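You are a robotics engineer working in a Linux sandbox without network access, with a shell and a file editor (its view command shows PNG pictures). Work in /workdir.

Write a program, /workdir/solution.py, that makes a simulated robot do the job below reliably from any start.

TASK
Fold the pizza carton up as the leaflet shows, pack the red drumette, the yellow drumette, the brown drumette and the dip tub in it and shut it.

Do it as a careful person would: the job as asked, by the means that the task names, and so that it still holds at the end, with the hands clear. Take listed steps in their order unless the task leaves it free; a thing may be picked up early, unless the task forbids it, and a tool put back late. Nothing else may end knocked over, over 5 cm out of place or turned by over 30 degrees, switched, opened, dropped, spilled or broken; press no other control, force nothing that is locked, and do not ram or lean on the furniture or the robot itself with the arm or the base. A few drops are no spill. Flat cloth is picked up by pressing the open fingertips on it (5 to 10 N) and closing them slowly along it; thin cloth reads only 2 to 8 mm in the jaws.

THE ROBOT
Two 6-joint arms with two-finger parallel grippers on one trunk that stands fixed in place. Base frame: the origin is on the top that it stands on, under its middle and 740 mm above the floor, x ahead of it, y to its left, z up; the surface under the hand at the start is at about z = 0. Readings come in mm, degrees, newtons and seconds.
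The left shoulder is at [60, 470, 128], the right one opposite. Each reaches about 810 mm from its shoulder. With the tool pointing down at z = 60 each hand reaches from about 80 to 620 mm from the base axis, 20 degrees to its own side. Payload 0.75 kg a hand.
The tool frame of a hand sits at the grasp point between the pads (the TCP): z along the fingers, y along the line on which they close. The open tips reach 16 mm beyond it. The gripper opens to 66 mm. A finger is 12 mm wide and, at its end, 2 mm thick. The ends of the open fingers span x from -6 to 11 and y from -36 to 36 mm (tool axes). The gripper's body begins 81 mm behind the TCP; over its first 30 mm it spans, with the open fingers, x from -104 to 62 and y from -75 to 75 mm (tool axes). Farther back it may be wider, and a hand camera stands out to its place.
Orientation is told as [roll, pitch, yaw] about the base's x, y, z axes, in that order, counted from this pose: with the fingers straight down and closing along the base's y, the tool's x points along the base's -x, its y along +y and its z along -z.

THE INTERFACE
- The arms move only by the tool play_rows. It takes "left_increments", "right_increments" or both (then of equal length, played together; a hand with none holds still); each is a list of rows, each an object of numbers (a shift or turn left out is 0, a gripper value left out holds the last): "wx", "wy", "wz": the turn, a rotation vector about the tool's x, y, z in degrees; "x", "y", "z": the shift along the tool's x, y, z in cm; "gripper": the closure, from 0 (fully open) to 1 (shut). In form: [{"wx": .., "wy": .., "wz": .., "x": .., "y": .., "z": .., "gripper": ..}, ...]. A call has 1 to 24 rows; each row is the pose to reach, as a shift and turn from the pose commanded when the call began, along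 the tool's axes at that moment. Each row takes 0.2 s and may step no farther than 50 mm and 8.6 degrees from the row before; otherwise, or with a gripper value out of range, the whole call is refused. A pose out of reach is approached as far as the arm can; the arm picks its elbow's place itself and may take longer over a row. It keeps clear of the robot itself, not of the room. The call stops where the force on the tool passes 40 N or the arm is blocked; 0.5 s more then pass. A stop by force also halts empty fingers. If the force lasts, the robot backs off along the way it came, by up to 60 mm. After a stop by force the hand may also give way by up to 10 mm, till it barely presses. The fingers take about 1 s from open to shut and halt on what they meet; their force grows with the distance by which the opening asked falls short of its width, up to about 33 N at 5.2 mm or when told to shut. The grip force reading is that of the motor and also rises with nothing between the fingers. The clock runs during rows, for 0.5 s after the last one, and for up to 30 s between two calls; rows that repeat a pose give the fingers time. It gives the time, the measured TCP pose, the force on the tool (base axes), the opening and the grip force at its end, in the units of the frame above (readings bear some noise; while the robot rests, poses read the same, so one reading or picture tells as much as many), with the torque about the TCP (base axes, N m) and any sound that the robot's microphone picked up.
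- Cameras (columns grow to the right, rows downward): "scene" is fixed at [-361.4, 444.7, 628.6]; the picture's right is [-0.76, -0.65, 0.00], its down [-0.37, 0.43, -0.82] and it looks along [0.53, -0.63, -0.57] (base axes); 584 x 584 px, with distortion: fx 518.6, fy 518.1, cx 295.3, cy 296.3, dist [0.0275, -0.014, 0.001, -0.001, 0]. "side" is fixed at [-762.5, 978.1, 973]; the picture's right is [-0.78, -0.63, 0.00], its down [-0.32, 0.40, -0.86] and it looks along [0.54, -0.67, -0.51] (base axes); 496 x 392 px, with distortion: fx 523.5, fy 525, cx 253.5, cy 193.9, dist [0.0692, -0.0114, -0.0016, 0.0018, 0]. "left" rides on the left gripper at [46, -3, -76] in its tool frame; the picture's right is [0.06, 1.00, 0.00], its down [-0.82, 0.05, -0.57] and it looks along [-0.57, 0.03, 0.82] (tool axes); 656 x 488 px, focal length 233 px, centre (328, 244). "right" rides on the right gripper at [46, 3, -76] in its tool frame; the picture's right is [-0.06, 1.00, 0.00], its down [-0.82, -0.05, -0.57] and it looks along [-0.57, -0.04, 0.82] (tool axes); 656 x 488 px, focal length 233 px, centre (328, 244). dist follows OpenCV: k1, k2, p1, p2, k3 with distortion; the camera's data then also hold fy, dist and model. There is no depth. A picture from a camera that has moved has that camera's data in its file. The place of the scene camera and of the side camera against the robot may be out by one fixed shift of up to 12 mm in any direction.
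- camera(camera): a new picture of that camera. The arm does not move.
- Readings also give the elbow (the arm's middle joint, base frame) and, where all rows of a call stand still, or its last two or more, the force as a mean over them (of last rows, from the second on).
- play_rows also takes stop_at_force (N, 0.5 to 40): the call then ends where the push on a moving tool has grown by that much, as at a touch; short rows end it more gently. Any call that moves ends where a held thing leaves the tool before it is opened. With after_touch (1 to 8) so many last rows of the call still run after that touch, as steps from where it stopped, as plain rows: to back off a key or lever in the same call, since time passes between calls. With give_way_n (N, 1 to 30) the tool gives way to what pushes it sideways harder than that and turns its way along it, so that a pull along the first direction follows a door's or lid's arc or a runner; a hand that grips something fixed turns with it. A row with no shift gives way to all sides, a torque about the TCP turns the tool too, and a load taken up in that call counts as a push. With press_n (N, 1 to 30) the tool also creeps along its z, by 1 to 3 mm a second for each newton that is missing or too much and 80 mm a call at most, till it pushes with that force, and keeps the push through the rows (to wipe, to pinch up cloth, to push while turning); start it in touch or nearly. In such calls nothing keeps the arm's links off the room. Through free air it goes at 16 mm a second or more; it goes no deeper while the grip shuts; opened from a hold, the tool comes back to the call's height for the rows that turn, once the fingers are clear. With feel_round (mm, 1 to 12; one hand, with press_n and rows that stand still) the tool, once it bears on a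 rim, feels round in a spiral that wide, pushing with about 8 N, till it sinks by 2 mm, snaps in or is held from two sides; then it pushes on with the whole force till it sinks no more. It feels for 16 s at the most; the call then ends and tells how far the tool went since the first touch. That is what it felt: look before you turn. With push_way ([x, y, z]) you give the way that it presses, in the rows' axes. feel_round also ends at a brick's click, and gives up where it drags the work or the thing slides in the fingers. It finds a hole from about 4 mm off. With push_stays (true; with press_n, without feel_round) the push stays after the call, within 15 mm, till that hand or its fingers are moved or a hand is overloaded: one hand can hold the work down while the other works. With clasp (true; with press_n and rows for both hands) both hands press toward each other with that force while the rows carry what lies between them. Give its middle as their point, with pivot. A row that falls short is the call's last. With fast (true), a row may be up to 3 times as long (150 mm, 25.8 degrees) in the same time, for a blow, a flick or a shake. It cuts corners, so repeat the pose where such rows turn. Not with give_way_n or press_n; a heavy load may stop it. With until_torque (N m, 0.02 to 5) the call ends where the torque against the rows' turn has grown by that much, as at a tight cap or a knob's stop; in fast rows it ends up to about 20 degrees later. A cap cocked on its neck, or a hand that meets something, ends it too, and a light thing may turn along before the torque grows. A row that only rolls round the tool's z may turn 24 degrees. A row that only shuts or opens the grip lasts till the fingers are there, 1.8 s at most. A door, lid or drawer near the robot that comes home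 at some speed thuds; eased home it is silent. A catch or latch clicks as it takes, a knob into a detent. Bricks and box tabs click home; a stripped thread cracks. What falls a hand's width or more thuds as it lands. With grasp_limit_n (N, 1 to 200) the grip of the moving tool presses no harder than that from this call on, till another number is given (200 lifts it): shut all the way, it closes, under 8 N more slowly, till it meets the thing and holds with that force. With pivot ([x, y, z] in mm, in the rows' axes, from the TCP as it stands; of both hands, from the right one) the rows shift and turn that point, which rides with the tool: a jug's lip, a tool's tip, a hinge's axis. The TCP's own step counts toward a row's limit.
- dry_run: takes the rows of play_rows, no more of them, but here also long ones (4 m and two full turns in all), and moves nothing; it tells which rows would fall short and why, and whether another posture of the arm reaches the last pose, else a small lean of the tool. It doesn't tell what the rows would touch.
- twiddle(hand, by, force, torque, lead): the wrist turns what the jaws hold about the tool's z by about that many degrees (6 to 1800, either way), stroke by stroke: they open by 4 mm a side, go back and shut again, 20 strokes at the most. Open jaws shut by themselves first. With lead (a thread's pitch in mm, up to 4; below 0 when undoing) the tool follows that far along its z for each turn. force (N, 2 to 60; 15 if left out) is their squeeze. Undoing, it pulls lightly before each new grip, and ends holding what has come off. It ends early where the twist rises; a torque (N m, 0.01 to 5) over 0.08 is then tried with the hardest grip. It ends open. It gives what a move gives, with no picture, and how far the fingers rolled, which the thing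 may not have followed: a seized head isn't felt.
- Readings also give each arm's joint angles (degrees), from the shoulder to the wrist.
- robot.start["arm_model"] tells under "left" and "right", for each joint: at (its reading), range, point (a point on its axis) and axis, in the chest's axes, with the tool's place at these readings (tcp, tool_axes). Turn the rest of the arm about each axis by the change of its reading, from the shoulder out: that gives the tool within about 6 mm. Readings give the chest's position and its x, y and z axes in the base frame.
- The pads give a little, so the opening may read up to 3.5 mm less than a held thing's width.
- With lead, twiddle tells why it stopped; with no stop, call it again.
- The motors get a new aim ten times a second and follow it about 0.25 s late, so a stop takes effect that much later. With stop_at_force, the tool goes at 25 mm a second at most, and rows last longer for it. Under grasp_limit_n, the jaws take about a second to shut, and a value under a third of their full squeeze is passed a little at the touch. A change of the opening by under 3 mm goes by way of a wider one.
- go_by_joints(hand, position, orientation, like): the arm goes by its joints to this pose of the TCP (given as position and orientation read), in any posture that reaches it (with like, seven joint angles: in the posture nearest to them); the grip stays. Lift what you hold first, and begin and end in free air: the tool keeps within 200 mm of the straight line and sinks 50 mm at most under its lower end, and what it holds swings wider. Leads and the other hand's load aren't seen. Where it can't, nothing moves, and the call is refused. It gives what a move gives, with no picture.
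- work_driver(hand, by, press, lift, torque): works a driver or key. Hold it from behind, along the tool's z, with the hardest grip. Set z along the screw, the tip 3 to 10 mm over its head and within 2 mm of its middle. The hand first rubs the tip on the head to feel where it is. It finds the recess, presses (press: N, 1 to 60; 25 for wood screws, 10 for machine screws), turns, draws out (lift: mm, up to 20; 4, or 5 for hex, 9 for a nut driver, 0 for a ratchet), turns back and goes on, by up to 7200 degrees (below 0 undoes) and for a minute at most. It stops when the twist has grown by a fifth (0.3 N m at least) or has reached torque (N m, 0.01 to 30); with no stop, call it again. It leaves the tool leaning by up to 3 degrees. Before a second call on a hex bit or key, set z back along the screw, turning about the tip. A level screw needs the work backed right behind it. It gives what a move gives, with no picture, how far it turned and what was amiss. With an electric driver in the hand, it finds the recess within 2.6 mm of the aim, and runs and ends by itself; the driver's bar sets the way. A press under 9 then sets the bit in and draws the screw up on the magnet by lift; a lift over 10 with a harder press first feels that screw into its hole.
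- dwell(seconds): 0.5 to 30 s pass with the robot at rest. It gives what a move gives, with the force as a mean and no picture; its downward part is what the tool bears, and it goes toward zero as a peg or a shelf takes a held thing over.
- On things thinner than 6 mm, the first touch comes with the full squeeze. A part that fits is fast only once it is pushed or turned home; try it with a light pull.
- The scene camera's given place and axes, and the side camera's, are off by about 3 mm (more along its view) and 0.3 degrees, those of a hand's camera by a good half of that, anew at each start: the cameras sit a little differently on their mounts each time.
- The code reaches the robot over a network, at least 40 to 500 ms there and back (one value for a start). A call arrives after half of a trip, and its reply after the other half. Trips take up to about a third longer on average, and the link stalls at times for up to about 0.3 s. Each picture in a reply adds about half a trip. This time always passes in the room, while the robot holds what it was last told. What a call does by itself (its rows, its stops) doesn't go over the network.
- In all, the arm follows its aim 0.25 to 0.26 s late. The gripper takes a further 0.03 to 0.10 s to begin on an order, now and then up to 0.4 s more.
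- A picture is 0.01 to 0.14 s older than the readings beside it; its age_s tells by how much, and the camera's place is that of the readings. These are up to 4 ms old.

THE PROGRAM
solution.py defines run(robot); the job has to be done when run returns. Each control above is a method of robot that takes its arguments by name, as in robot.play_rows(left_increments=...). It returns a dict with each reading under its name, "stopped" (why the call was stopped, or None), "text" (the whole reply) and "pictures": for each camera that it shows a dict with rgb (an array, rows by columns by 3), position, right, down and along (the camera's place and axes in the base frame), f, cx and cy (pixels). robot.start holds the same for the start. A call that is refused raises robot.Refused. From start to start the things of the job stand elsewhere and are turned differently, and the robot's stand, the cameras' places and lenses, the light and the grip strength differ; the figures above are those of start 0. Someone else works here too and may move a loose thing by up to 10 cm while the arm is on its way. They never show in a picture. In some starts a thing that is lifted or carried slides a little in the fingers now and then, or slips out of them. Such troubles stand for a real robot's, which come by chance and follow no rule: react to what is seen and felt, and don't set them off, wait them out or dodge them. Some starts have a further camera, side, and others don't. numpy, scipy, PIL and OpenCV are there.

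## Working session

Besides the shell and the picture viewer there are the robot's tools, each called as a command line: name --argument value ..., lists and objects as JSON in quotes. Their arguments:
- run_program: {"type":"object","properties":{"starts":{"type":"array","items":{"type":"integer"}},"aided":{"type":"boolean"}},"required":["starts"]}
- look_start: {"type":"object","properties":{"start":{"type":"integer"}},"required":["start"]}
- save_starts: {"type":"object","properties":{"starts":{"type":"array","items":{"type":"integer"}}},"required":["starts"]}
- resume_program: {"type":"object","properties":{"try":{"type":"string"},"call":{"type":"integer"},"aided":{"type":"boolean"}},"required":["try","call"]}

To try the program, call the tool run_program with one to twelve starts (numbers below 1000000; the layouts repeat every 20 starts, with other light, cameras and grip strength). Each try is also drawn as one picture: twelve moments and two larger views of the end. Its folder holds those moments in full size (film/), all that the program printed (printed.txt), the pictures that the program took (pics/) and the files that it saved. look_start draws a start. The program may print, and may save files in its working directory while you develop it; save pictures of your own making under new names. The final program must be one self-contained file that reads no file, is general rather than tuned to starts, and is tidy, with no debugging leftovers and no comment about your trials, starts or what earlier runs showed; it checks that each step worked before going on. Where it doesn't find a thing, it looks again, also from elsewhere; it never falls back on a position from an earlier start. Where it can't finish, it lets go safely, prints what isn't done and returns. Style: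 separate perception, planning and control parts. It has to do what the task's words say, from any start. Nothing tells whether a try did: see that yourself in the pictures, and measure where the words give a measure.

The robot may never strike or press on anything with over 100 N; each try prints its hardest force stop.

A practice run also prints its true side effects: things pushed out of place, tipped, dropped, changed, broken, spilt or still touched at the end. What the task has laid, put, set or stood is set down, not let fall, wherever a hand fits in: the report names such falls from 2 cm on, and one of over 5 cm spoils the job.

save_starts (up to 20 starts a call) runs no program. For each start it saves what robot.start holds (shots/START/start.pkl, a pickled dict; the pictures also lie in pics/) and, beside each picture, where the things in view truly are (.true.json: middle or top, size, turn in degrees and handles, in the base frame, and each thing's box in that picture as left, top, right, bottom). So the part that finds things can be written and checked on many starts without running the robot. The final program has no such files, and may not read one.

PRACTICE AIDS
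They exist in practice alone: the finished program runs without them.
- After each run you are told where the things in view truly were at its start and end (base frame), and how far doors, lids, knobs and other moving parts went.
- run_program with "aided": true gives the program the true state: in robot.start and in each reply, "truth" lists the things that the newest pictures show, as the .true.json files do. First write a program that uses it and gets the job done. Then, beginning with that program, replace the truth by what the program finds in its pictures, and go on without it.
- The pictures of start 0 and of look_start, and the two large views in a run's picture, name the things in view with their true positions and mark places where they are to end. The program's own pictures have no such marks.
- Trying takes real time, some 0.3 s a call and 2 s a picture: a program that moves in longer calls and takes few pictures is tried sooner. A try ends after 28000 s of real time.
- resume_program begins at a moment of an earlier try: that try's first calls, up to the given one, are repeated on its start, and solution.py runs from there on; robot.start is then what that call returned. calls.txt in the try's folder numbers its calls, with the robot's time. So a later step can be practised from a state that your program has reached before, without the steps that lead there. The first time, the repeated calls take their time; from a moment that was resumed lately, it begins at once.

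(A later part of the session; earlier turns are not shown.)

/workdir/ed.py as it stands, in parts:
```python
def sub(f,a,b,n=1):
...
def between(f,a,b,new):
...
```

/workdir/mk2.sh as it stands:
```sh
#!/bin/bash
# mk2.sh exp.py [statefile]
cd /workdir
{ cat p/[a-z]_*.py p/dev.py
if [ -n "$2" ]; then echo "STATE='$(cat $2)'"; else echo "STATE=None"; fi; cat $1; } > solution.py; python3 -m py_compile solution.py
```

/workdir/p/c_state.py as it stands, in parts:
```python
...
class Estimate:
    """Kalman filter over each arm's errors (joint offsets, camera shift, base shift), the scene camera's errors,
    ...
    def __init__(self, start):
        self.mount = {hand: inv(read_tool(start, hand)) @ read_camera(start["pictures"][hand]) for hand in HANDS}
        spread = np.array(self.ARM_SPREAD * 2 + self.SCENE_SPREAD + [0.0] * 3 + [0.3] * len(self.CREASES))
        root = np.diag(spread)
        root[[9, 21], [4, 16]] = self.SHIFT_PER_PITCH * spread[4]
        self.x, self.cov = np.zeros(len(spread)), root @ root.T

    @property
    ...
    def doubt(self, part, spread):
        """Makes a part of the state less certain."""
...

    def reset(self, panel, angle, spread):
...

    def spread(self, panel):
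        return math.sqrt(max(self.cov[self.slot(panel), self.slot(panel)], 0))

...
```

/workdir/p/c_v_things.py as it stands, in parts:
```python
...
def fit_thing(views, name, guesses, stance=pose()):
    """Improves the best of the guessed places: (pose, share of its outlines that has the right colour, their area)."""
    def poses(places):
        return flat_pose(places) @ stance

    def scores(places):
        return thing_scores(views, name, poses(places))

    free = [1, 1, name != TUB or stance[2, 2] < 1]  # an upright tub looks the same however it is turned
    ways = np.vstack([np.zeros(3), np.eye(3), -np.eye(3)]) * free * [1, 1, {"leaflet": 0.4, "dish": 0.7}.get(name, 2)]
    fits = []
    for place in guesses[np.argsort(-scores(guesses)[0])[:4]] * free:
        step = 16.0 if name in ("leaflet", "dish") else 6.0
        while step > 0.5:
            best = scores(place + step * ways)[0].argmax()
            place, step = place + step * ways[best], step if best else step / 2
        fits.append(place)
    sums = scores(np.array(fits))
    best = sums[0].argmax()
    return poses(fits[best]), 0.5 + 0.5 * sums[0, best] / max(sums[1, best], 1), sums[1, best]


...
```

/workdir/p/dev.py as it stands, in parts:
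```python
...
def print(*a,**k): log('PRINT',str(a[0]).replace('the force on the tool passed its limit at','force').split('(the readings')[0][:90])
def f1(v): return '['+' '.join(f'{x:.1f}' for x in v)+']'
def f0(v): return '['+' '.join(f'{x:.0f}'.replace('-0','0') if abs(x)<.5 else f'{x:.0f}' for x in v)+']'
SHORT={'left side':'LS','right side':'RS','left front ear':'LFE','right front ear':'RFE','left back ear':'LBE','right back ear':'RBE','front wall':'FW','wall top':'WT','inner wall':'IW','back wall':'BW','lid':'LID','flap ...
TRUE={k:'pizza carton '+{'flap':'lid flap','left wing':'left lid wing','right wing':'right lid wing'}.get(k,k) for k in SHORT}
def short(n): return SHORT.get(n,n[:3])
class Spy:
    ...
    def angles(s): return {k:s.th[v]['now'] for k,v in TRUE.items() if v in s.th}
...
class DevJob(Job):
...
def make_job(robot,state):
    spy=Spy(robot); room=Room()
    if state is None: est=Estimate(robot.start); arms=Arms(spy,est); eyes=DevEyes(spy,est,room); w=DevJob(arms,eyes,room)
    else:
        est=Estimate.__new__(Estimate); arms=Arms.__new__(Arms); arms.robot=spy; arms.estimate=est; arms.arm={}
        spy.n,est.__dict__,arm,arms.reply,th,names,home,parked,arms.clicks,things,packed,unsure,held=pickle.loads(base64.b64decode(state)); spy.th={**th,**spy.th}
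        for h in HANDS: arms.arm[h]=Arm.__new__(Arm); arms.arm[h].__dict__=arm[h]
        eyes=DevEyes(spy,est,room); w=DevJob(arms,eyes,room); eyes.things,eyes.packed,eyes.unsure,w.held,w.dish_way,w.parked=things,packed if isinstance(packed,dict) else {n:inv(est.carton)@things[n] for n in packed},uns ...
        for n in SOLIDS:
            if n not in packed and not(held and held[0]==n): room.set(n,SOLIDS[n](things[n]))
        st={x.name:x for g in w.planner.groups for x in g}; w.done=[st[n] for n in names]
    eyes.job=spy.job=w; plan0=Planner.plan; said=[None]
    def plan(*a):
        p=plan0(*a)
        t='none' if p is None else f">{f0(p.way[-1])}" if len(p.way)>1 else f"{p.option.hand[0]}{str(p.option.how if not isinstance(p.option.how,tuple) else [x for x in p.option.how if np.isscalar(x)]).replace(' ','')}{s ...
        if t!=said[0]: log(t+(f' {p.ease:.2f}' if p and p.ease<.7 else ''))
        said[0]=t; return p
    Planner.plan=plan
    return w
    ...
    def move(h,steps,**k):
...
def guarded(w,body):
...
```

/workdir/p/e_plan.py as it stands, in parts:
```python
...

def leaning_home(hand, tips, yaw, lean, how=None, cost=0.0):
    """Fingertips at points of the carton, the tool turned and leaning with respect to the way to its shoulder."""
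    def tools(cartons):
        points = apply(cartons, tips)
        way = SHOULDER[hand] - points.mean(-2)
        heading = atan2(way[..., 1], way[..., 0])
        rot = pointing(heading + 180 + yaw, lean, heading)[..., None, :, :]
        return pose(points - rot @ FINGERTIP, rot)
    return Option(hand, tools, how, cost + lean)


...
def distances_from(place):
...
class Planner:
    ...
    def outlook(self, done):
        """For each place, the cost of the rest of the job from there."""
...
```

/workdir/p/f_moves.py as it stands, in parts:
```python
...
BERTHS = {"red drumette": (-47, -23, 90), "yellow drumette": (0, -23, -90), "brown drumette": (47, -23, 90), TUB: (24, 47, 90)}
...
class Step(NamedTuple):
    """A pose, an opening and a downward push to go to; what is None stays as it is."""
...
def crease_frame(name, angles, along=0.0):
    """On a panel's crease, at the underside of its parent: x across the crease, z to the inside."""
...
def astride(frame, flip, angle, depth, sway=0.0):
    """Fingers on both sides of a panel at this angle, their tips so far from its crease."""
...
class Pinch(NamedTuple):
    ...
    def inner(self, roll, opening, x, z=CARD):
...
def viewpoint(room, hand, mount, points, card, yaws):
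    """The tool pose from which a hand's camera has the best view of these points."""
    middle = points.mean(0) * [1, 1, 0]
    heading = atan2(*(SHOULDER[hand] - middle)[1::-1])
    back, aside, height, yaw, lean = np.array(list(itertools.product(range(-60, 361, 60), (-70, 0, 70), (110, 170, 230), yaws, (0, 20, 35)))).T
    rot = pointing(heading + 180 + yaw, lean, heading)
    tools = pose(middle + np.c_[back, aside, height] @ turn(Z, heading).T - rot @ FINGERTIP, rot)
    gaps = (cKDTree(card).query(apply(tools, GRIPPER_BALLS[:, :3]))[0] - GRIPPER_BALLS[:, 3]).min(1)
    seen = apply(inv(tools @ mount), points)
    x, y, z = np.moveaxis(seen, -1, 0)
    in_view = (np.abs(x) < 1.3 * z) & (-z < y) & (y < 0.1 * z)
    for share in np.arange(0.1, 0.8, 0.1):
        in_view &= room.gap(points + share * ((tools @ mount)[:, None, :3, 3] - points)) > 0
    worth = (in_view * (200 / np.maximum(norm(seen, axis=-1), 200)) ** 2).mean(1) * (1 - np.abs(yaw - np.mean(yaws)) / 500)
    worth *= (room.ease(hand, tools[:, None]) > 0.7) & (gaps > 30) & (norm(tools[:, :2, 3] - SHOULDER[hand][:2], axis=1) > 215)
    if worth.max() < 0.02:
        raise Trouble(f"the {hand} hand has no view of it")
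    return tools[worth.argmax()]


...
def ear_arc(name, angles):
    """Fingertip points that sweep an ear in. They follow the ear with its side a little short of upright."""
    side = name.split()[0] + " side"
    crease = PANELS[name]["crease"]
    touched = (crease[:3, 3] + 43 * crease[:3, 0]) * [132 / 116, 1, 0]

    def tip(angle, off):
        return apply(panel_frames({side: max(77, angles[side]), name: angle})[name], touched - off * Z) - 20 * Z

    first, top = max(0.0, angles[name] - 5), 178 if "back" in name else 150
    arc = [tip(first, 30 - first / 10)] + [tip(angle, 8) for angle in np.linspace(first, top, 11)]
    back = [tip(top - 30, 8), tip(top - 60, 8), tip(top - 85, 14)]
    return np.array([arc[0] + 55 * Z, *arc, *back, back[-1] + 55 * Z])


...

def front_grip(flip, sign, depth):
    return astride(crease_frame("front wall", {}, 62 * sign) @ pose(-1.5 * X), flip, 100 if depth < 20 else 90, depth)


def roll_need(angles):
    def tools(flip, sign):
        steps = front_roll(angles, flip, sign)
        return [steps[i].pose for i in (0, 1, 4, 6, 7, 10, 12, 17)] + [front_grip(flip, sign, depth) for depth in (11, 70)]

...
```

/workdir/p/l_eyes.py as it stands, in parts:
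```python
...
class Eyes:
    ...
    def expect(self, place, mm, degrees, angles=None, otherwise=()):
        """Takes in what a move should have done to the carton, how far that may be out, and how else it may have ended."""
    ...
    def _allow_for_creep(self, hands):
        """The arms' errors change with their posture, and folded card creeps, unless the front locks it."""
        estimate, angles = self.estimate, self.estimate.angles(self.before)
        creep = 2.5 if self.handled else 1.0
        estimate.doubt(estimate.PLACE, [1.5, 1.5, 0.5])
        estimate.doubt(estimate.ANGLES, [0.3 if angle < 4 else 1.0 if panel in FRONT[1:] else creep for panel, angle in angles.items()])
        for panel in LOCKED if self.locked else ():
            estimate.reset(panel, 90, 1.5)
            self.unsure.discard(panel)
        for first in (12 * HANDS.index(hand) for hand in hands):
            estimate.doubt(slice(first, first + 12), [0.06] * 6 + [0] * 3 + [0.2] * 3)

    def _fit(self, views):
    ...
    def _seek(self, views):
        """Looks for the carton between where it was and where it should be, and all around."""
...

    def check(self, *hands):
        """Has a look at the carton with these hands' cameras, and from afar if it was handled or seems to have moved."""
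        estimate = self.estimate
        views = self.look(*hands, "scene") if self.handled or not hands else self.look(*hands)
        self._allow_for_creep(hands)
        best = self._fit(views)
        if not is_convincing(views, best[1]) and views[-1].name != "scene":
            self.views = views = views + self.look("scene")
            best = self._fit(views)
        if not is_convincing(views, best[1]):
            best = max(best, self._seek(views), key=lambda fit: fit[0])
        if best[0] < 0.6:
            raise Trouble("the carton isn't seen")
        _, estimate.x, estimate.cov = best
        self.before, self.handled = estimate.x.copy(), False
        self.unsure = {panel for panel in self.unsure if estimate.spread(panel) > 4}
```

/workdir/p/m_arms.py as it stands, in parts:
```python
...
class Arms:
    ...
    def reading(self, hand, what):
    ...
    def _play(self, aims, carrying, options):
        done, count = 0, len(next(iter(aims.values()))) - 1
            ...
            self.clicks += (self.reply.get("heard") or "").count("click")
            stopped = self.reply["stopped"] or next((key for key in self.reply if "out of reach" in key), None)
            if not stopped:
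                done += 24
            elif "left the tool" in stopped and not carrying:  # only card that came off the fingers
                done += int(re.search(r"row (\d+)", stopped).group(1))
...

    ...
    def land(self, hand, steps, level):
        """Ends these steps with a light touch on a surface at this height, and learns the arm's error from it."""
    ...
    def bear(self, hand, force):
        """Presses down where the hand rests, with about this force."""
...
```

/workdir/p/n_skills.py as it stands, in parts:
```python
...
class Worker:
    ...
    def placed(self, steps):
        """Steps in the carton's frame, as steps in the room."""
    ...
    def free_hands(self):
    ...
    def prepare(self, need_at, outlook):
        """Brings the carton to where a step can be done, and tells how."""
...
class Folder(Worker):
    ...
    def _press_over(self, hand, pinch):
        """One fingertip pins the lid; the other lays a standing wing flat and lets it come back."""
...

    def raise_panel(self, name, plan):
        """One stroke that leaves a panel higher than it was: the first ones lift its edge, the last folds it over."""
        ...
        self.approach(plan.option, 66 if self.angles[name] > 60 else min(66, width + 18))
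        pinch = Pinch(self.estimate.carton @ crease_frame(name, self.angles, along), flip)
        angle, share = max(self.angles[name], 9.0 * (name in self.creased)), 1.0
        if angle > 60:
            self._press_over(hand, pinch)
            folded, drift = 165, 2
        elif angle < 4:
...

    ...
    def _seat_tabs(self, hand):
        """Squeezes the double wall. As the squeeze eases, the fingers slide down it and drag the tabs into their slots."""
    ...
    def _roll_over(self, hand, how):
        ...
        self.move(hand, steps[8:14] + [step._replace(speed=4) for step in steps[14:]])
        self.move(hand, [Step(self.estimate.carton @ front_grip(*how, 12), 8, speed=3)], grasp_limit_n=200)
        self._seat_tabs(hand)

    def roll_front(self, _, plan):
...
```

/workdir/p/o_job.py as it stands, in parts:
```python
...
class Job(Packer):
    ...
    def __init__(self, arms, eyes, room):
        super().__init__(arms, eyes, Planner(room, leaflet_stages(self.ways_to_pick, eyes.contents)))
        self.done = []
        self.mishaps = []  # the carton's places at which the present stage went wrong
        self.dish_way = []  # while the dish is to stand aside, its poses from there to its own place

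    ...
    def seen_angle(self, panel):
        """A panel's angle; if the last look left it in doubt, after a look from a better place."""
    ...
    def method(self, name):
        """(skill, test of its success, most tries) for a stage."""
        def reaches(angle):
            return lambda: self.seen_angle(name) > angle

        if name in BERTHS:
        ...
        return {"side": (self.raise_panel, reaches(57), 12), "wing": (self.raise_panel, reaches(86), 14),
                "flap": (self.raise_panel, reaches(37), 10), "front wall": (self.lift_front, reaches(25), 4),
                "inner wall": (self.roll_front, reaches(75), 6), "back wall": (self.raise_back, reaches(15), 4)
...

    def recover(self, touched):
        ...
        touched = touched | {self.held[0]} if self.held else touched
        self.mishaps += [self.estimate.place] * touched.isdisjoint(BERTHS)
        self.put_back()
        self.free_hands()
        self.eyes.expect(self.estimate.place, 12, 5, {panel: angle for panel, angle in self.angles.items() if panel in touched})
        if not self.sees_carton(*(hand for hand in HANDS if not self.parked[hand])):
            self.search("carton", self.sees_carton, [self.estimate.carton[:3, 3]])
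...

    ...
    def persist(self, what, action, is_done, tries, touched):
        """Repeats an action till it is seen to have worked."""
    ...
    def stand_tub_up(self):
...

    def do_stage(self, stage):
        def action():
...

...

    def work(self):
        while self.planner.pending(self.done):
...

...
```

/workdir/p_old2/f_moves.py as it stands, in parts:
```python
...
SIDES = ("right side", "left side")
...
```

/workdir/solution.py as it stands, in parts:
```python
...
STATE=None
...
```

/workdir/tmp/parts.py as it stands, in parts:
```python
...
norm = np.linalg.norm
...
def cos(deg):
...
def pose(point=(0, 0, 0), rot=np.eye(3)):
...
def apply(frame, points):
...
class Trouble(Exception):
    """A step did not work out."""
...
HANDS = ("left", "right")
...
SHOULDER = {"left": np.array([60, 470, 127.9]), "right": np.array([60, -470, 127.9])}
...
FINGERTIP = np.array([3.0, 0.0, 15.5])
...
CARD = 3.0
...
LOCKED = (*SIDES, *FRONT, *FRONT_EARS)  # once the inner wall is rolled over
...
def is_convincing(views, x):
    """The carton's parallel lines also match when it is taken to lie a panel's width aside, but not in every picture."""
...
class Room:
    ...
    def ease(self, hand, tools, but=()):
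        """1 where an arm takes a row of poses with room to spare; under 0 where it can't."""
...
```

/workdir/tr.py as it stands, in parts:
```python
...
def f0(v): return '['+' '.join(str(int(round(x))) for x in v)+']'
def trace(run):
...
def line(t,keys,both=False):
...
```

```bash
cd /workdir && python3 tr.py 098_start60 200 222 LS,RS,LFE,RFE,FW,WT,IW | cut -c1-150;  python3 tr.py 098_start60 236 246 LS,RS,LFE,RFE,FW,WT,IW; python3 tr.py 098_start60 277 285 LS,RS,LFE,RFE,FW,WT,IW; python3 tr.py 098_start60 305 316 LS,RS,LFE,RFE,FW,WT,IW; python3 tr.py 098_start60 342 353 LS,RS,LFE,RFE,FW,WT,IW; echo; python3 tr.py 098_start72 229 243 LS,RS,LFE,RFE,FW,WT,IW
```

```text
200 _hold R[-91 1 25] e[0 1 0] F[0 -6 6] o2 p14 C[4 1 1] LS89 RS68 LFE87 RFE72 FW49 WT11 IW1
204 _roll_ L[86 -67 61] e[-2 -18 19] F[3 -8 3] o64 p4 C[-2 0 0] LS90 RS64 LFE90 RFE104 FW91 WT34 IW12
205 _roll_ L[83 -57 46] e[-5 -8 4] F[-4 -1 4] o64 p4 C[-2 2 1] LS90 RS70 LFE90 RFE118 FW91 WT58 IW11
206 _roll_ L[77 -55 46] e[0 -3 0] F[-1 1 3] o42 p4 C[-2 2 1] LS90 RS88 LFE90 RFE92 FW91 WT68 IW11
207 _roll_ L[64 -72 14] e[2 6 0] F[3 -1 3] o33 p4 C[-2 0 -1] LS90 RS90 LFE90 RFE90 FW90 WT98 IW50
208 _roll_ L[64 -75 13] e[2 3 -1] F[2 -1 3] o31 p4 C[-2 0 -1] LS90 RS90 LFE90 RFE90 FW90 WT97 IW57
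209 _roll_ L[63 -76 13] e[1 7 0] F[3 -1 2] o27 p4 C[-2 0 -1] LS90 RS90 LFE90 RFE90 FW90 WT94 IW64
210 _seat_ L[63 -77 13] e[1 6 0] F[3 -2 3] o24 p4 C[-2 0 -1] LS90 RS90 LFE90 RFE90 FW90 WT86 IW75
211 _seat_ L[63 -78 13] e[1 5 0] F[2 -1 12] o22 p13 C[-2 0 -1] LS90 RS90 LFE90 RFE90 FW90 WT80 IW85
212 _seat_ L[63 -79 13] e[1 4 0] F[-2 1 19] o21 p19 C[-2 0 -1] LS90 RS89 LFE90 RFE90 FW90 WT78 IW87
213 _seat_ L[63 -79 13] e[1 4 -1] F[-7 6 21] o22 p21 C[-2 0 -1] LS90 RS89 LFE90 RFE90 FW90 WT78 IW88
214 _seat_ L[63 -79 13] e[1 4 -1] F[-2 1 20] o21 p21 C[-2 0 -1] LS90 RS89 LFE90 RFE90 FW90 WT77 IW88
215 _seat_ L[63 -79 13] e[1 4 -1] F[0 0 19] o21 p22 C[-2 0 -1] LS90 RS89 LFE90 RFE90 FW90 WT77 IW89
216 _seat_ L[64 -79 11] e[2 4 -2] F[-6 5 18] o22 p24 C[-2 0 -1] LS90 RS89 LFE90 RFE90 FW90 WT77 IW89
217 _seat_ L[64 -79 7] e[2 4 -6] F[-10 7 21] o23 p26 C[-2 0 -1] LS90 RS88 LFE90 RFE90 FW90 WT76 IW91
218 _seat_ L[65 -79 7] e[3 4 -7] F[-2 1 18] o23 p27 C[-2 0 -1] LS90 RS88 LFE90 RFE90 FW90 WT76 IW92
219 _seat_ L[64 -80 9] e[2 3 -5] F[3 -2 -2] o23 C[-2 0 -1] LS91 RS88 LFE90 RFE90 FW90 WT75 IW93
220 let_go L[62 -74 60] e[0 0 -4] F[6 -6 -1] o25 C[-1 2 0] LS89 RS84 LFE88 RFE86 FW69 WT54 IW52
221 let_go R[-95 0 76] e[0 0 -2] F[1 1 -3] o26 C[-1 2 0] LS84 RS84 LFE86 RFE86 FW69 WT54 IW52
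239 _roll_ L[83 -56 43] e[-6 -7 7] F[-3 -1 5] o60 p4 C[-1 0 0] LS90 RS82 LFE99 RFE130 FW91 WT55 IW35
240 _roll_ L[76 -53 43] e[-1 -1 4] F[-3 4 3] o46 p4 C[-1 0 0] LS90 RS84 LFE90 RFE129 FW90 WT53 IW41
241 _roll_ L[74 -69 24] e[12 9 10] F[29 -11 16] o56 p4 C[-15 -5 -5] LS92 RS71 LFE89 RFE105 FW67 WT55 IW42
242 _roll_ L[69 -79 23] e[7 4 10] F[25 -15 14] o44 p4 C[-18 -6 -6] LS92 RS71 LFE89 RFE106 FW69 WT50 IW47
243 _seat_ L[68 -79 23] e[6 4 10] F[23 -13 15] o44 p4 C[-18 -5 -6] LS92 RS71 LFE89 RFE110 FW69 WT51 IW46
244 _seat_ L[68 -79 23] e[6 4 10] F[20 -10 18] o44 p8 C[-18 -5 -6] LS92 RS71 LFE89 RFE110 FW69 WT51 IW46
245 _seat_ L[68 -79 23] e[6 4 10] F[13 -5 26] o44 p11 C[-18 -5 -6] LS92 RS71 LFE89 RFE110 FW69 WT51 IW46
246 _seat_ L[68 -79 23] e[6 3 9] F[20 -8 21] o44 p8 C[-18 -5 -6] LS92 RS71 LFE89 RFE110 FW68 WT51 IW46
280 _roll_ L[87 -53 43] e[-2 -4 4] F[-4 0 2] o61 p4 C[-1 -1 0] LS90 RS79 LFE90 RFE126 FW90 WT48 IW41
281 _roll_ L[87 -53 43] e[-2 -4 4] F[-4 1 2] o61 p4 C[-1 -1 0] LS90 RS79 LFE90 RFE126 FW90 WT48 IW41
282 _roll_ L[79 -51 42] e[2 1 0] F[-2 4 1] o38 p4 C[-1 -1 0] LS90 RS85 LFE89 RFE88 FW76 WT57 IW52
283 _roll_ L[71 -74 27] e[9 3 13] F[0 3 -3] o45 p4 C[-12 -5 -3] LS91 RS83 LFE90 RFE89 FW88 WT36 IW89 STOP
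284 free_h L[67 -76 65] e[-3 -1 13] F[2 0 -3] o57 C[-12 0 0] LS91 RS70 LFE88 RFE75 FW53 WT44 IW49
285 rise L[68 -76 120] e[-2 -2 13] F[0 0 -2] o57 C[-12 0 0] LS91 RS70 LFE88 RFE75 FW52 WT44 IW49
308 _roll_ L[87 -53 41] e[-2 -5 3] F[-3 1 3] o62 p4 C[-1 -1 0] LS90 RS80 LFE90 RFE128 FW90 WT49 IW40
309 _roll_ L[87 -53 42] e[-2 -5 3] F[-4 1 1] o61 p4 C[-1 -1 0] LS90 RS80 LFE90 RFE128 FW90 WT49 IW41
310 _roll_ L[79 -52 41] e[2 0 -1] F[-3 3 0] o38 p4 C[-1 -1 0] LS90 RS86 LFE88 RFE88 FW73 WT58 IW53
311 _roll_ L[64 -76 23] e[2 1 9] F[12 -5 13] o43 p4 C[-15 -4 -3] LS92 RS80 LFE90 RFE96 FW88 WT20 IW78
312 _roll_ L[63 -78 22] e[1 5 8] F[9 -4 11] o42 p4 C[-15 -4 -3] LS92 RS80 LFE90 RFE96 FW88 WT14 IW84
313 _seat_ L[63 -78 22] e[1 5 8] F[8 -3 10] o43 p4 C[-15 -4 -3] LS92 RS80 LFE90 RFE95 FW88 WT14 IW84
314 _seat_ L[63 -78 22] e[1 5 8] F[8 -3 18] o43 p11 C[-15 -4 -3] LS92 RS80 LFE90 RFE95 FW88 WT14 IW85
315 _seat_ L[63 -78 22] e[1 5 8] F[6 -1 22] o43 p14 C[-15 -4 -3] LS92 RS80 LFE90 RFE95 FW88 WT14 IW85
316 _seat_ L[63 -78 21] e[1 5 8] F[4 -1 19] o43 p14 C[-15 -4 -3] LS92 RS80 LFE90 RFE94 FW88 WT15 IW84
345 _roll_ L[88 -53 43] e[0 -4 0] F[-5 2 1] o64 p4 C[-2 -2 0] LS89 RS74 LFE90 RFE120 FW90 WT37 IW48
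346 _roll_ L[79 -55 43] e[2 -2 -3] F[-3 2 0] o43 p4 C[-2 -2 0] LS89 RS80 LFE89 RFE109 FW84 WT42 IW53
347 _roll_ L[64 -75 13] e[2 3 -1] F[6 -2 2] o31 p4 C[-2 -2 0] LS89 RS87 LFE90 RFE89 FW88 WT66 IW87
348 _roll_ L[65 -76 9] e[3 1 -4] F[5 -2 0] o29 p4 C[-2 -2 0] LS89 RS87 LFE90 RFE89 FW88 WT67 IW91
349 _roll_ L[64 -83 10] e[2 0 -4] F[5 -3 0] o13 p4 C[-3 -1 1] LS90 RS88 LFE90 RFE91 FW90 WT69 IW109
350 _seat_ L[64 -84 10] e[2 -1 -3] F[8 -7 1] o11 p4 C[-3 -1 1] LS90 RS88 LFE90 RFE90 FW90 WT69 IW111
351 _seat_ L[64 -84 10] e[2 -1 -3] F[-1 0 16] o11 p13 C[-4 -1 1] LS90 RS88 LFE90 RFE90 FW90 WT70 IW111
352 _seat_ L[64 -84 10] e[2 -1 -3] F[-3 1 18] o11 p17 C[-4 -1 1] LS90 RS88 LFE90 RFE90 FW90 WT70 IW110
353 _seat_ L[64 -84 10] e[2 -1 -4] F[-1 1 16] o11 p19 C[-4 -1 1] LS90 RS88 LFE90 RFE90 FW90 WT71 IW109

232 _roll_ L[87 -66 60] e[-1 -16 18] F[4 -7 3] o63 p4 C[0 2 0] LS90 RS66 LFE90 RFE105 FW91 WT39 IW9
233 _roll_ L[84 -57 46] e[-5 -7 4] F[-5 0 4] o64 p4 C[0 4 1] LS90 RS72 LFE91 RFE118 FW91 WT59 IW11
234 _roll_ L[78 -54 46] e[1 -1 0] F[0 3 2] o43 p4 C[0 4 1] LS90 RS92 LFE90 RFE90 FW90 WT69 IW9
235 _roll_ L[65 -72 13] e[3 6 -1] F[6 -3 2] o33 p4 C[0 2 0] LS90 RS91 LFE90 RFE90 FW90 WT98 IW53
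236 _roll_ L[65 -74 12] e[3 4 -2] F[7 -3 2] o30 p4 C[0 2 -1] LS90 RS91 LFE90 RFE90 FW90 WT98 IW58
237 _roll_ L[64 -76 13] e[2 7 -1] F[3 -2 2] o26 p4 C[0 2 -1] LS90 RS90 LFE90 RFE90 FW90 WT87 IW73
238 _seat_ L[64 -79 13] e[2 4 0] F[9 -7 4] o18 p4 C[0 2 -1] LS90 RS90 LFE92 RFE92 FW91 WT72 IW99
239 _seat_ L[64 -80 13] e[2 3 0] F[5 -5 12] o16 p13 C[0 2 -1] LS90 RS89 LFE91 RFE91 FW91 WT70 IW103
240 _seat_ L[64 -81 13] e[2 1 -1] F[-1 1 19] o13 p19 C[-1 3 0] LS90 RS89 LFE91 RFE91 FW91 WT69 IW109
241 _seat_ L[64 -81 12] e[2 1 -1] F[-4 1 17] o13 p20 C[-1 3 0] LS90 RS89 LFE91 RFE91 FW90 WT69 IW110
242 _seat_ L[65 -82 7] e[3 1 -6] F[-3 1 20] o12 p23 C[-1 3 0] LS90 RS89 LFE90 RFE90 FW90 WT79 IW101
243 _seat_ L[65 -82 7] e[3 1 -6] F[1 -1 17] o12 p25 C[-1 3 0] LS90 RS89 LFE90 RFE90 FW90 WT79 IW101
```

```bash
cd /workdir && python3 tr.py 098_start71 229 239 FW,WT,IW; python3 tr.py 098_start74 276 281 FW,WT,IW; cat > d1.py <<'E'
from tr import *
for s in (60,66,71,72,74,75,76,77):
    T=[t for t in trace(f'098_start{s}') if t['who'][0]=='_seat_tabs'][:9]; h=[h for h in T[0]['H'] if T[0]['H'][h]['moved']][0]
    print(s,'g',T[0]['H'][h]['g'],'o',[round(t['H'][h]['o']) for t in T],'q',f0(T[-2]['H'][h]['q']))
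E
python3 d1.py
```

```text
230 _roll_ L[-63 -76 13] e[-1 1 0] F[1 4 4] o29 p4 C[1 -2 -1] FW90 WT98 IW57 STOP
232 _roll_ L[-63 -80 14] e[-1 3 1] F[-1 -6 4] o24 p4 C[1 -2 -1] FW91 WT82 IW80
233 _seat_ L[-65 -82 14] e[-3 1 1] F[-1 -4 10] o11 p4 C[1 2 -2] FW90 WT70 IW110
234 _seat_ L[-65 -82 14] e[-3 1 1] F[0 0 16] o11 p11 C[1 2 -2] FW90 WT70 IW110
235 _seat_ L[-65 -82 14] e[-3 1 1] F[-2 -3 15] o11 p15 C[1 2 -2] FW90 WT73 IW107
236 _seat_ L[-64 -82 13] e[-2 1 0] F[0 4 21] o11 p19 C[1 2 -2] FW90 WT80 IW101
237 _seat_ L[-65 -82 13] e[-3 1 0] F[-1 2 0] o20 C[1 2 -2] FW90 WT80 IW99
238 free_h L[-65 -84 19] e[0 -7 -19] F[-2 -6 -1] o32 C[1 2 -2] FW90 WT80 IW99
239 rise L[-67 -88 68] e[-2 -10 -25] F[-1 -3 -3] o32 C[1 1 -2] FW90 WT80 IW99
276 _seat_ L[-63 -82 15] e[-1 1 2] F[0 1 19] o10 p13 C[1 2 0] FW90 WT70 IW110
277 _seat_ L[-63 -82 15] e[-1 1 2] F[-2 -7 15] o11 p15 C[1 2 0] FW90 WT73 IW107
278 _seat_ L[-63 -82 13] e[-1 1 0] F[2 6 18] o11 p19 C[1 2 0] FW90 WT80 IW101
279 _seat_ L[-63 -82 12] e[-1 0 -1] F[2 5 1] o20 C[1 2 0] FW90 WT80 IW99
280 free_h L[-65 -84 19] e[-2 -6 -18] F[-3 -7 0] o32 C[1 2 0] FW90 WT80 IW99
281 rise L[-67 -86 65] e[-3 -8 -27] F[-2 -5 -1] o32 C[1 2 0] FW90 WT80 IW99
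60 g 17.0 o [24, 22, 21, 22, 21, 21, 22, 23, 23] q [78 50 51 -10 87 -140]
66 g 27.0 o [10, 10, 10, 11, 11, 20] q [63 -2 135 11 52 146]
71 g 26.4 o [11, 11, 11, 11, 20] q [79 48 54 3 86 101]
72 g 17.3 o [18, 16, 13, 13, 12, 12, 20] q [79 52 48 -11 84 -139]
74 g 26.9 o [11, 10, 11, 11, 20, 11, 20] q [83 47 56 5 83 128]
75 g 27.9 o [11, 11, 11, 11, 11, 12, 19, 11, 20] q [77 23 98 -11 54 -9]
76 g 30.3 o [11, 10, 11, 11, 20] q [64 40 69 -3 82 71]
77 g 30.8 o [11, 11, 11, 12, 20] q [74 51 48 1 92 96]
```

```bash
cd /workdir && cat > d1.py <<'E'
from tr import *
for run in sorted(glob.glob('/workdir/runs/09[38]_*')):
    s=run.split('/')[-1]
    try: T=list(trace(s))
    except Exception: continue
    print(s,[round(max(d['g'] for d in t['H'].values())) for t in T if t['who'][0]=='take_hold'][:3],end='; ')
print()
for s in (63,71,72,60):
    T=list(trace(f'098_start{s}'))
    for i,t in enumerate(T):
        if t['stopped'] and 'force' in t['stopped']:
            print(s); [print('  ',line(u,['RS','LW','RW','FL'])) for u in T[i-3:i+1]]
E
python3 d1.py; python3 tr.py 098_start74 130 176 RS | grep -v -e bear -e land
```

```text
098_start60 [20, 19, 20]; 098_start63 [23, 23, 23]; 098_start66 [28, 28, 28]; 098_start71 [27, 27, 27]; 098_start72 [21, 22, 21]; 098_start73 []; 098_start74 [29, 29, 29]; 098_start75 [30, 30, 30]; 098_start76 [33, 33, 34]; 098_start77 [33, 33, 33]; 
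63
   57 _roll_ R[110 21 1] e[4 1 0] F[6 -7 26] o54 p29 C[-3 0 0] RS0 RW0
   58 _roll_ R[108 23 7] e[5 3 0] F[6 1 23] o53 p29 C[-4 1 1] RS15 RW0
   59 _roll_ R[105 23 13] e[8 3 0] F[10 3 25] o52 p31 C[-4 1 1] RS31 RW0
   60 _roll_ R[105 21 15] e[-10 1 -60] F[-1 0 6] o58 C[-8 1 0] RS10 RW0 STOP
71
   459 _meet_ R[-98 253 3] e[0 -4 -2] F[-11 5 25] o45 p53 C[2 1 0] LW0 RW0 FL49
   460 _roll_ R[-93 253 3] e[3 -4 -2] F[-6 5 26] o36 p53 C[2 1 0] LW0 RW0 FL49
   461 _roll_ R[-80 253 4] e[9 -4 -5] F[3 5 33] o9 p54 C[2 1 0] RS89 LW0 RW0 FL49
   462 _roll_ R[-76 253 3] e[39 -4 -74] F[-1 0 1] o0 C[2 1 -1] RS89 LW0 RW0 FL49 STOP
72
   429 bear R[102 208 2] e[4 1 -1] F[9 2 22] o46 p21 C[0 3 0] RS89 LW97 RW3 FL42
   430 bear R[101 209 2] e[3 2 -1] F[9 1 24] o46 p23 C[0 3 0] RS89 LW97 RW3 FL42
   431 _meet_ R[101 209 2] e[3 2 -1] F[5 -1 27] o46 p23 C[0 3 0] RS89 LW97 RW2 FL42
   432 _roll_ R[100 208 2] e[3 1 0] F[-4 -1 5] o60 p23 C[-4 2 1] RS89 LW97 RW2 FL42 STOP
60
   588 _press R[57 238 14] e[-2 6 -1] F[5 1 18] o32 p50 C[0 0 0] RS89 LW1 RW129 FL1
   589 _press R[55 238 11] e[0 7 -1] F[9 5 23] o21 p55 C[0 0 0] RS89 LW1 RW145 FL1
   590 _press R[54 239 8] e[0 7 -1] F[3 -4 17] o14 p57 C[0 0 0] RS89 LW1 RW160 FL1
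   591 _press R[53 241 5] e[5 9 -2] F[2 1 6] o27 p57 C[-2 2 0] RS89 LW1 RW172 FL1 STOP
133 _meet_ R[113 20 2] e[0 0 0] F[2 -1 15] o49 p10 C[-1 3 0] RS28
134 _roll_ R[109 21 3] e[-1 1 0] F[-1 1 14] o40 p10 C[1 3 0] RS37
135 _roll_ R[107 21 6] e[2 1 -1] F[2 1 12] o29 p12 C[1 3 0] RS60
136 _roll_ R[128 21 74] e[0 1 -1] F[0 1 -3] o66 C[-10 4 0] RS30
141 take_h R[-96 45 25] e[1 0 1] F[1 2 12] o2 C[2 3 0] RS30
142 slide R[-96 57 26] e[-1 -1 1] F[-4 -2 -1] o2 C[2 17 1] RS30
143 let_go R[-107 77 70] e[1 1 -2] F[0 0 -3] o26 C[2 17 1] RS30
150 _meet_ R[112 21 2] e[1 1 0] F[0 0 14] o48 p10 C[0 3 0] RS30
154 _roll_ R[109 21 2] e[-1 1 0] F[1 2 11] o39 p8 C[0 3 0] RS38
155 _roll_ R[106 22 6] e[2 2 -1] F[1 2 11] o28 p12 C[0 3 0] RS61
156 _roll_ R[128 21 74] e[0 1 -1] F[0 1 -3] o66 C[-7 3 0] RS30
162 _meet_ R[111 22 2] e[-1 2 0] F[-3 -1 12] o49 p10 C[1 3 0] RS30
164 _roll_ R[109 22 2] e[-1 2 0] F[-1 2 16] o42 p13 C[1 3 0] RS37
165 _roll_ R[108 22 5] e[2 2 -1] F[0 0 9] o28 p15 C[2 4 0] RS62
166 _roll_ R[129 21 74] e[0 1 -1] F[-1 1 -4] o66 C[-7 3 0] RS31
172 _meet_ R[112 21 2] e[1 1 0] F[0 -1 19] o47 p10 C[0 3 0] RS31
173 _roll_ R[109 22 2] e[-1 2 0] F[1 1 11] o36 p10 C[1 4 0] RS41
174 _roll_ R[104 22 5] e[1 2 -1] F[0 0 9] o22 p14 C[2 4 0] RS70
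175 _roll_ R[129 21 73] e[0 1 -2] F[0 0 -3] o66 C[-9 4 -1] RS36
```

```bash
cd /workdir && rm -rf p_old4 && cp -r p p_old4 && cat > e.py <<'E'
from ed import *
# flat parents
sub('n_skills.py','crease_frame(name, self.angles, along), flip)\n        angle, share','crease_frame(name, {}, along), flip)\n        angle, share')
sub('l_eyes.py','''        for panel in LOCKED if self.locked else ():
''','''        for panel in ("back wall", "lid") if angles["back wall"] < 4 and "back wall" not in self.unsure else ():
            estimate.reset(panel, 0, 0.2)
        for panel in LOCKED if self.locked else ():
''')
# flap
sub('n_skills.py','''    def raise_panel(self, name, plan):''','''    def _bend_back(self, hand, pinch, angle):
        """One fingertip pins the lid; the other, as the hand opens, bends the flap back down to this angle."""
        self.arms.arm[hand].bearing = pinch.flip
        self.arms.land(hand, [Step(pinch.inner(4, 8, -18, 60), 8), Step(pinch.inner(4, 8, -18, 10)), Step(pinch.inner(4, 8, -18), speed=3)], CARD)
        self.arms.bear(hand, 18)
        self.move(hand, [Step(pinch.inner(0.6 * angle, opening, -18), opening) for opening in range(13, 49, 5)] + [Step()], grasp_limit_n=200)
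        self.move(hand, [Step(pinch.inner(4, 12, -18, 8), 12, 0, speed=6), Step(pinch.inner(0, 12, -18, 75))])

    def raise_panel(self, name, plan):''')
sub('n_skills.py','''        if angle > 60:
            self._press_over(hand, pinch)
''','''        if name == "flap" and angle > 50:
            self._bend_back(hand, pinch, max(6.0, 92 - angle * 1.2))
            folded, drift = 80, 0
        elif name in SIDES and angle > 60:
            return
        elif angle > 60:
            self._press_over(hand, pinch)
''')
sub('o_job.py','''        def reaches(angle):
            return lambda: self.seen_angle(name) > angle
''','''        def reaches(least, most=180):
            return lambda: least < self.seen_angle(name) < most
''')
sub('o_job.py','reaches(37), 10)','reaches(34, 54), 14)')
# ears
sub('e_plan.py','''    """Fingertips at points of the carton, the tool turned and leaning with respect to the way to its shoulder."""''',
'''    """The fingers, 20 mm up from their tips, at points of the carton; the tool is turned and leans with respect to
    the way to its shoulder."""''')
sub('e_plan.py','return pose(points - rot @ FINGERTIP, rot)','return pose(points - rot @ (FINGERTIP - 20 * Z), rot)')
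sub('e_plan.py','def leaning_home(hand, tips,','def leaning_home(hand, spots,')
sub('e_plan.py','points = apply(cartons, tips)','points = apply(cartons, spots)')
sub('f_moves.py','touched - off * Z) - 20 * Z','touched - off * Z)')
sub('f_moves.py','"""Fingertip points that sweep an ear in.','"""Points through which the fingers sweep an ear in.')
# viewpoints
sub('f_moves.py','range(-60, 361, 60)','range(-120, 361, 60)')
sub('f_moves.py','''    worth *= (room.ease(hand, tools[:, None]) > 0.7) & (gaps > 30) & (norm(tools[:, :2, 3] - SHOULDER[hand][:2], axis=1) > 215)
''','''    worth *= (room.ease(hand, tools[:, None]) > 0.7) & (gaps > 30) & (norm((SHOULDER[hand] - middle)[:2]) - back > 215)
''')
# arm errors forgotten
sub('c_state.py','''        self.x, self.cov = np.zeros(len(spread)), root @ root.T
''','''        self.x, self.cov, self.first_cov = np.zeros(len(spread)), root @ root.T, root @ root.T
''')
sub('c_state.py','''    def spread(self, panel):''','''    def forget_arm(self, hand):
        part = slice(12 * HANDS.index(hand), 12 * HANDS.index(hand) + 12)
        self.x[part] = self.cov[part] = self.cov[:, part] = 0
        self.cov[part, part] = self.first_cov[part, part]

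    def spread(self, panel):''')
sub('l_eyes.py','''    def check(self, *hands):''','''    def _fit_afresh(self, views, hands):
        """A fit that doesn't trust what was learnt about these arms."""
        estimate = self.estimate
        learnt = estimate.x.copy(), estimate.cov.copy()
        for hand in hands:
            estimate.forget_arm(hand)
        estimate.doubt(estimate.PLACE, [3, 3, 0.7])
        fit = self._fit(views)
        estimate.x, estimate.cov = learnt
        return fit

    def check(self, *hands):''')
sub('l_eyes.py','''            best = max(best, self._seek(views), key=lambda fit: fit[0])
''','''            best = max(best, self._seek(views), key=lambda fit: fit[0])
        if not is_convincing(views, best[1]):
            fresh = self._fit_afresh(views, hands)
            best = fresh if fresh[0] > best[0] + 0.15 and is_convincing(views, fresh[1]) else best
''')
# things
sub('c_v_things.py','''    fits = []
    for place in guesses[np.argsort(-scores(guesses)[0])[:4]] * free:
''','''    fits, guesses = [], guesses[np.argsort(-scores(guesses)[0])]
    for place in np.vstack([guesses[:3], guesses[cos(guesses[:, 2] - guesses[0, 2]) < -0.5][:2]]) * free:
''')
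# reach
sub('m_arms.py','''            stopped = self.reply["stopped"] or next((key for key in self.reply if "out of reach" in key), None)
''','''            stopped = self.reply["stopped"]
            for hand in aims:
                self.arm[hand].anchored &= not any("out of reach" in key for key in self.reply)
''')
sub('o_job.py','''        self.free_hands()
        self.eyes.expect(''','''        self.free_hands()
        self.eyes.locked = self.arms.clicks > 0
        self.eyes.expect(''')
# tabs
sub('f_moves.py','''def front_grip(flip, sign, depth):
    return astride(crease_frame("front wall", {}, 62 * sign) @ pose(-1.5 * X), flip, 100 if depth < 20 else 90, depth)''','''def front_grip(flip, sign, angle, depth):
    return astride(crease_frame("front wall", {}, 62 * sign) @ pose((-3.5, 0, depth)), flip, angle, 0)''')
sub('f_moves.py','[front_grip(flip, sign, depth) for depth in (11, 70)]','[front_grip(flip, sign, *how) for how in ((100, 8), (84, 8), (90, 70))]')
sub('n_skills.py','''        self.move(hand, [Step(self.estimate.carton @ front_grip(*how, 12), 8, speed=3)], grasp_limit_n=200)
        self._seat_tabs(hand)
''','''        self.move(hand, self.placed([Step(front_grip(*how, 100, 9), 8, speed=3)]) + [Step(opening=0), Step()], grasp_limit_n=200)
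        for angle in (86, 100, 84, 100, 80):  # the tabs scrape over the bottom; rocking the grip takes the load off them
            if self.arms.reading(hand, "opening") > 14:
                self.move(hand, self.placed([Step(front_grip(*how, angle, 9), spin=3)]) + [Step()])
        self._seat_tabs(hand)
''')
# stages
between('o_job.py','    def do_stage(self, stage):','    def work(self):','''    def lapsed(self):
        """Those of the last stages whose panels, on a later look, turn out not to be folded."""
        return [stage for stage in self.done[-3:] if self.angles.get(stage.name, 0) < stage.leaves.get(stage.name, 0) - 28
                and self.reopened.count(stage) < 2]

    def approach(self, option, opening):
        tools = super().approach(option, opening)
        if self.lapsed():
            raise Trouble(f"the {self.lapsed()[0].name} isn't folded")
        return tools

    def do_stage(self, stage):
        """Tries a stage till it is done, or an earlier one has lapsed. Places and ways that led nowhere are shunned."""
        def need_at(angles):
            need = stage.need(angles)
            need.options = [option._replace(cost=option.cost + 30 * ways.count(str(option[:3:2]))) for option in need.options]
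            return need

        def action():
            self.stand_tub_up()
            plan = self.prepare(need_at, self.planner.outlook([*self.done, stage]) + sum(80 * (distances_from(at) < 45) for at in places))
            places.append(self.estimate.place)
            ways.append(str(plan.option[:3:2]))
            before = self.angles.get(stage.name, 0)
            skill(stage.name, plan)
            if self.angles.get(stage.name, 0) > before + 3:
                del places[-1], ways[-1]

        skill, is_done, tries = self.method(stage.name)
        places, ways = [], []
        self.persist(stage.name, action, lambda: self.lapsed() or is_done(), tries, {stage.name, *stage.leaves})
        lapsed = self.lapsed()
        self.done = [old for old in self.done if old not in lapsed] if lapsed else [*self.done, stage]
        for old in lapsed:
            self.reopened.append(old)
            self.eyes.expect(self.estimate.place, 1, 1, {old.name: self.angles[old.name]})

''')
sub('o_job.py',"        self.mishaps = []  # the carton's places at which the present stage went wrong\n","")
sub('o_job.py',"        self.done = []\n","        self.done, self.reopened = [], []\n")
sub('o_job.py',"        self.mishaps += [self.estimate.place] * touched.isdisjoint(BERTHS)\n","")
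sub('dev.py',"spy.th={**th,**spy.th}\n","spy.th={**th,**spy.th}; est.__dict__.setdefault('first_cov',np.diag(np.r_[Estimate.ARM_SPREAD*2,np.ones(23)]**2))\n")
E
python3 e.py; cat ed.py; grep -n "def work" -B3 -A3 p/o_job.py; cat exp/r1.py
```

```text
def sub(f,a,b,n=1):
    s=open('/workdir/p/'+f).read(); assert s.count(a)>=1,(f,a); open('/workdir/p/'+f,'w').write(s.replace(a,b,n))
def between(f,a,b,new):
    s=open('/workdir/p/'+f).read(); i=s.index(a); j=s.index(b,i) if b else len(s); open('/workdir/p/'+f,'w').write(s[:i]+new+s[j:])
197-            self.reopened.append(old)
198-            self.eyes.expect(self.estimate.place, 1, 1, {old.name: self.angles[old.name]})
199-
200:    def work(self):
201-        while self.planner.pending(self.done):
202-            if self.angles["back wall"] < 15:
203-                self.keep_tub_clear()
def run(robot):
    w=make_job(robot,STATE)
    def body():
        hand,how='left',(-1,1)
        steps=w.placed(front_roll(w.angles,*how)); w.arms.arm[hand].bearing=how[0]
        w.move(hand,steps[:7]+[Step()])
        for s in steps[7:13]: w.move(hand,[s._replace(push=5)])
    guarded(w,body)
```

```bash
cd /workdir && cat > e.py <<'E'
from ed import *
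sub('o_job.py','''            places.append(self.estimate.place)
''','''            places.extend([] if stage.name in BERTHS else [self.estimate.place])
''')
sub('n_skills.py','front_grip(*how, 100, 9)','front_grip(*how, 100, 8)')
sub('n_skills.py','front_grip(*how, angle, 9)','front_grip(*how, angle, 8)')
E
python3 e.py; cat > exp/r2.py <<'E'
def run(robot):
    w=make_job(robot,STATE)
    guarded(w,lambda:w._roll_over('left',(1,1)))
E
./mk2.sh exp/r2.py runs/098_start60/state_203.txt
```

```text
(no output)
```

resume_program --try "098_start60" --call 203 --aided true

```text
start 60: the program ran to its end; ended at 490 s after 13 calls; force stops 0; side effects: wing box left side is still touched; picture: runs/099_start60/film.png
truly, at the start (base frame, mm): pizza carton middle [32.0, -186.0, 2.0], turned 175.0 degrees; red drumette middle [246.0, 200.0, 18.0], turned 30.0 degrees; pizza carton inside top [31.0, -188.0, 3.0], turned 175.0 degrees; yellow drumette middle [281.0, 148.0, 19.0], turned -148.0 degrees; brown drumette middle [315.0, 98.0, 18.0], turned 38.0 degrees; dip tub middle [302.0, -92.0, 17.0], turned 98.0 degrees; oblong dish middle [281.0, 149.0, 6.0], turned 34.0 degrees; leaflet middle [476.0, -276.0, 133.0], turned -93.0 degrees; pizza carton left front ear middle [157.0, -85.0, 2.0], turned to -0.0 degrees (shut 90.0, open 0.0); pizza carton left side middle [147.0, -197.0, 2.0], turned to 0.0 degrees (shut 90.0, open 0.0); pizza carton left back ear middle [136.0, -307.0, 2.0], turned to 0.0 degrees (shut 90.0, open 0.0); pizza carton inner wall middle [47.0, -22.0, 2.0], turned to -0.0 degrees (shut 90.0, open 0.0); pizza carton wall top middle [45.0, -48.0, 2.0], turned to -0.0 degrees (shut 90.0, open 0.0); pizza carton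 front wall middle [42.0, -76.0, 2.0], turned to -0.0 degrees (shut 90.0, open 0.0); pizza carton left lid wing middle [116.0, -414.0, 2.0], turned to 0.0 degrees (shut 90.0, open 0.0); pizza carton back wall middle [21.0, -296.0, 2.0], turned to -0.0 degrees (shut 90.0, open 0.0)
truly, at the end (base frame, mm): pizza carton middle [204.0, -155.0, 2.0], turned 140.0 degrees; red drumette middle [246.0, 200.0, 18.0], turned 30.0 degrees; pizza carton inside top [203.0, -157.0, 3.0], turned 140.0 degrees; yellow drumette middle [281.0, 148.0, 19.0], turned -148.0 degrees; brown drumette middle [315.0, 98.0, 18.0], turned 38.0 degrees; dip tub middle [479.0, 56.0, 17.0], turned 99.0 degrees; pizza carton left side middle [274.0, -213.0, 26.0], turned to 90.4 degrees (shut 90.0, open 0.0); pizza carton right front ear middle [208.0, -51.0, 26.0], turned to 89.8 degrees (shut 90.0, open 0.0); pizza carton wall top middle [257.0, -91.0, 50.0], turned to 80.6 degrees (shut 90.0, open 0.0); pizza carton inner wall middle [254.0, -94.0, 27.0], turned to 98.4 degrees (shut 90.0, open 0.0); pizza carton front wall middle [259.0, -88.0, 26.0], turned to 89.5 degrees (shut 90.0, open 0.0); pizza carton left front ear middle [305.0, -131.0, 25.0], turned to 89.6 degrees (shut 90.0, open 0.0); pizza carton right side middle [133.0, -96.0, 26.0], turned to 88.6 degrees (shut 90.0, open 0.0); pizza carton left back ear middle [204.0, -298.0, 25.0], turned to 0.1 degrees (shut 90.0, open 0.0); pizza carton back wall middle [133.0, -241.0, 2.0], turned to 0.0 degrees (shut 90.0, open 0.0); pizza carton right back ear middle [62.0, -181.0, 25.0], turned to 0.1 degrees (shut 90.0, open 0.0)
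truly, parts that move: pizza carton left front ear turns from 90 (shut) to 0 (open) degrees: -0 at the start, -0 to 115.1 on the way, 89.6 at the end; pizza carton left side turns from 90 (shut) to 0 (open) degrees: 0 at the start, 0 to 121.2 on the way, 90.4 at the end; pizza carton left back ear turns from 90 (shut) to 0 (open) degrees: 0 at the start, 0 to 0.1 on the way, 0.1 at the end; pizza carton inner wall turns from 90 (shut) to 0 (open) degrees: -0 at the start, -0 to 109.2 on the way, 98.4 at the end; pizza carton wall top turns from 90 (shut) to 0 (open) degrees: -0 at the start, -0.1 to 98.1 on the way, 80.6 at the end; pizza carton front wall turns from 90 (shut) to 0 (open) degrees: -0 at the start, -0 to 100.7 on the way, 89.5 at the end; pizza carton left lid wing turns from 90 (shut) to 0 (open) degrees: 0 at the start, 0 to 1 on the way, 0.9 at the end; pizza carton back wall turns from 90 (shut) to 0 (open) degrees: -0 at the start, -0.2 to 0.9 on the way, 0 at the end
```

```bash
cd /workdir; python3 tr.py 099 0 999 RS,FW,WT,IW; cat runs/099*/log.txt
```

```text
204 _roll_ L[86 -67 61] e[-2 -18 19] F[3 -8 3] o64 p4 C[-2 0 0] RS64 FW91 WT34 IW12
205 _roll_ L[83 -57 47] e[-5 -8 4] F[-5 0 4] o64 p4 C[-2 2 1] RS70 FW91 WT58 IW11
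206 _roll_ L[77 -55 45] e[0 -3 -1] F[-4 3 2] o44 p4 C[-2 2 1] RS88 FW91 WT68 IW10
207 _roll_ L[64 -72 15] e[2 6 2] F[6 -3 2] o32 p4 C[-1 1 0] RS90 FW90 WT98 IW51
208 _roll_ L[64 -75 13] e[2 3 -1] F[7 -3 3] o28 p4 C[-2 0 -1] RS90 FW90 WT98 IW58
209 _roll_ L[63 -76 13] e[1 7 3] F[5 -3 5] o27 p4 C[-2 0 -1] RS90 FW90 WT94 IW64
210 _roll_ L[63 -82 13] e[1 1 4] F[-4 3 6] o10 p4 C[-2 0 0] RS88 FW90 WT70 IW109
211 _seat_ L[63 -82 13] e[1 1 4] F[-3 3 2] o9 p4 C[-2 1 0] RS88 FW90 WT71 IW109
212 _seat_ L[63 -82 13] e[1 1 4] F[-5 3 4] o9 p13 C[-2 1 0] RS88 FW90 WT71 IW109
213 _seat_ L[63 -82 13] e[1 1 4] F[-5 4 10] o9 p22 C[-2 1 0] RS88 FW90 WT72 IW109
214 _seat_ L[64 -83 10] e[2 0 1] F[-8 7 14] o9 p29 C[-2 0 -1] RS89 FW90 WT80 IW100
215 _seat_ L[64 -86 6] e[2 -3 -3] F[1 -1 -2] o20 C[-2 0 -1] RS89 FW90 WT81 IW98
216 let_go L[62 -87 59] e[0 -1 -2] F[0 0 -3] o26 C[-2 0 -1] RS89 FW90 WT81 IW98
! 214 click, click; done ['FW'] 216 40s cpu 2; 
```

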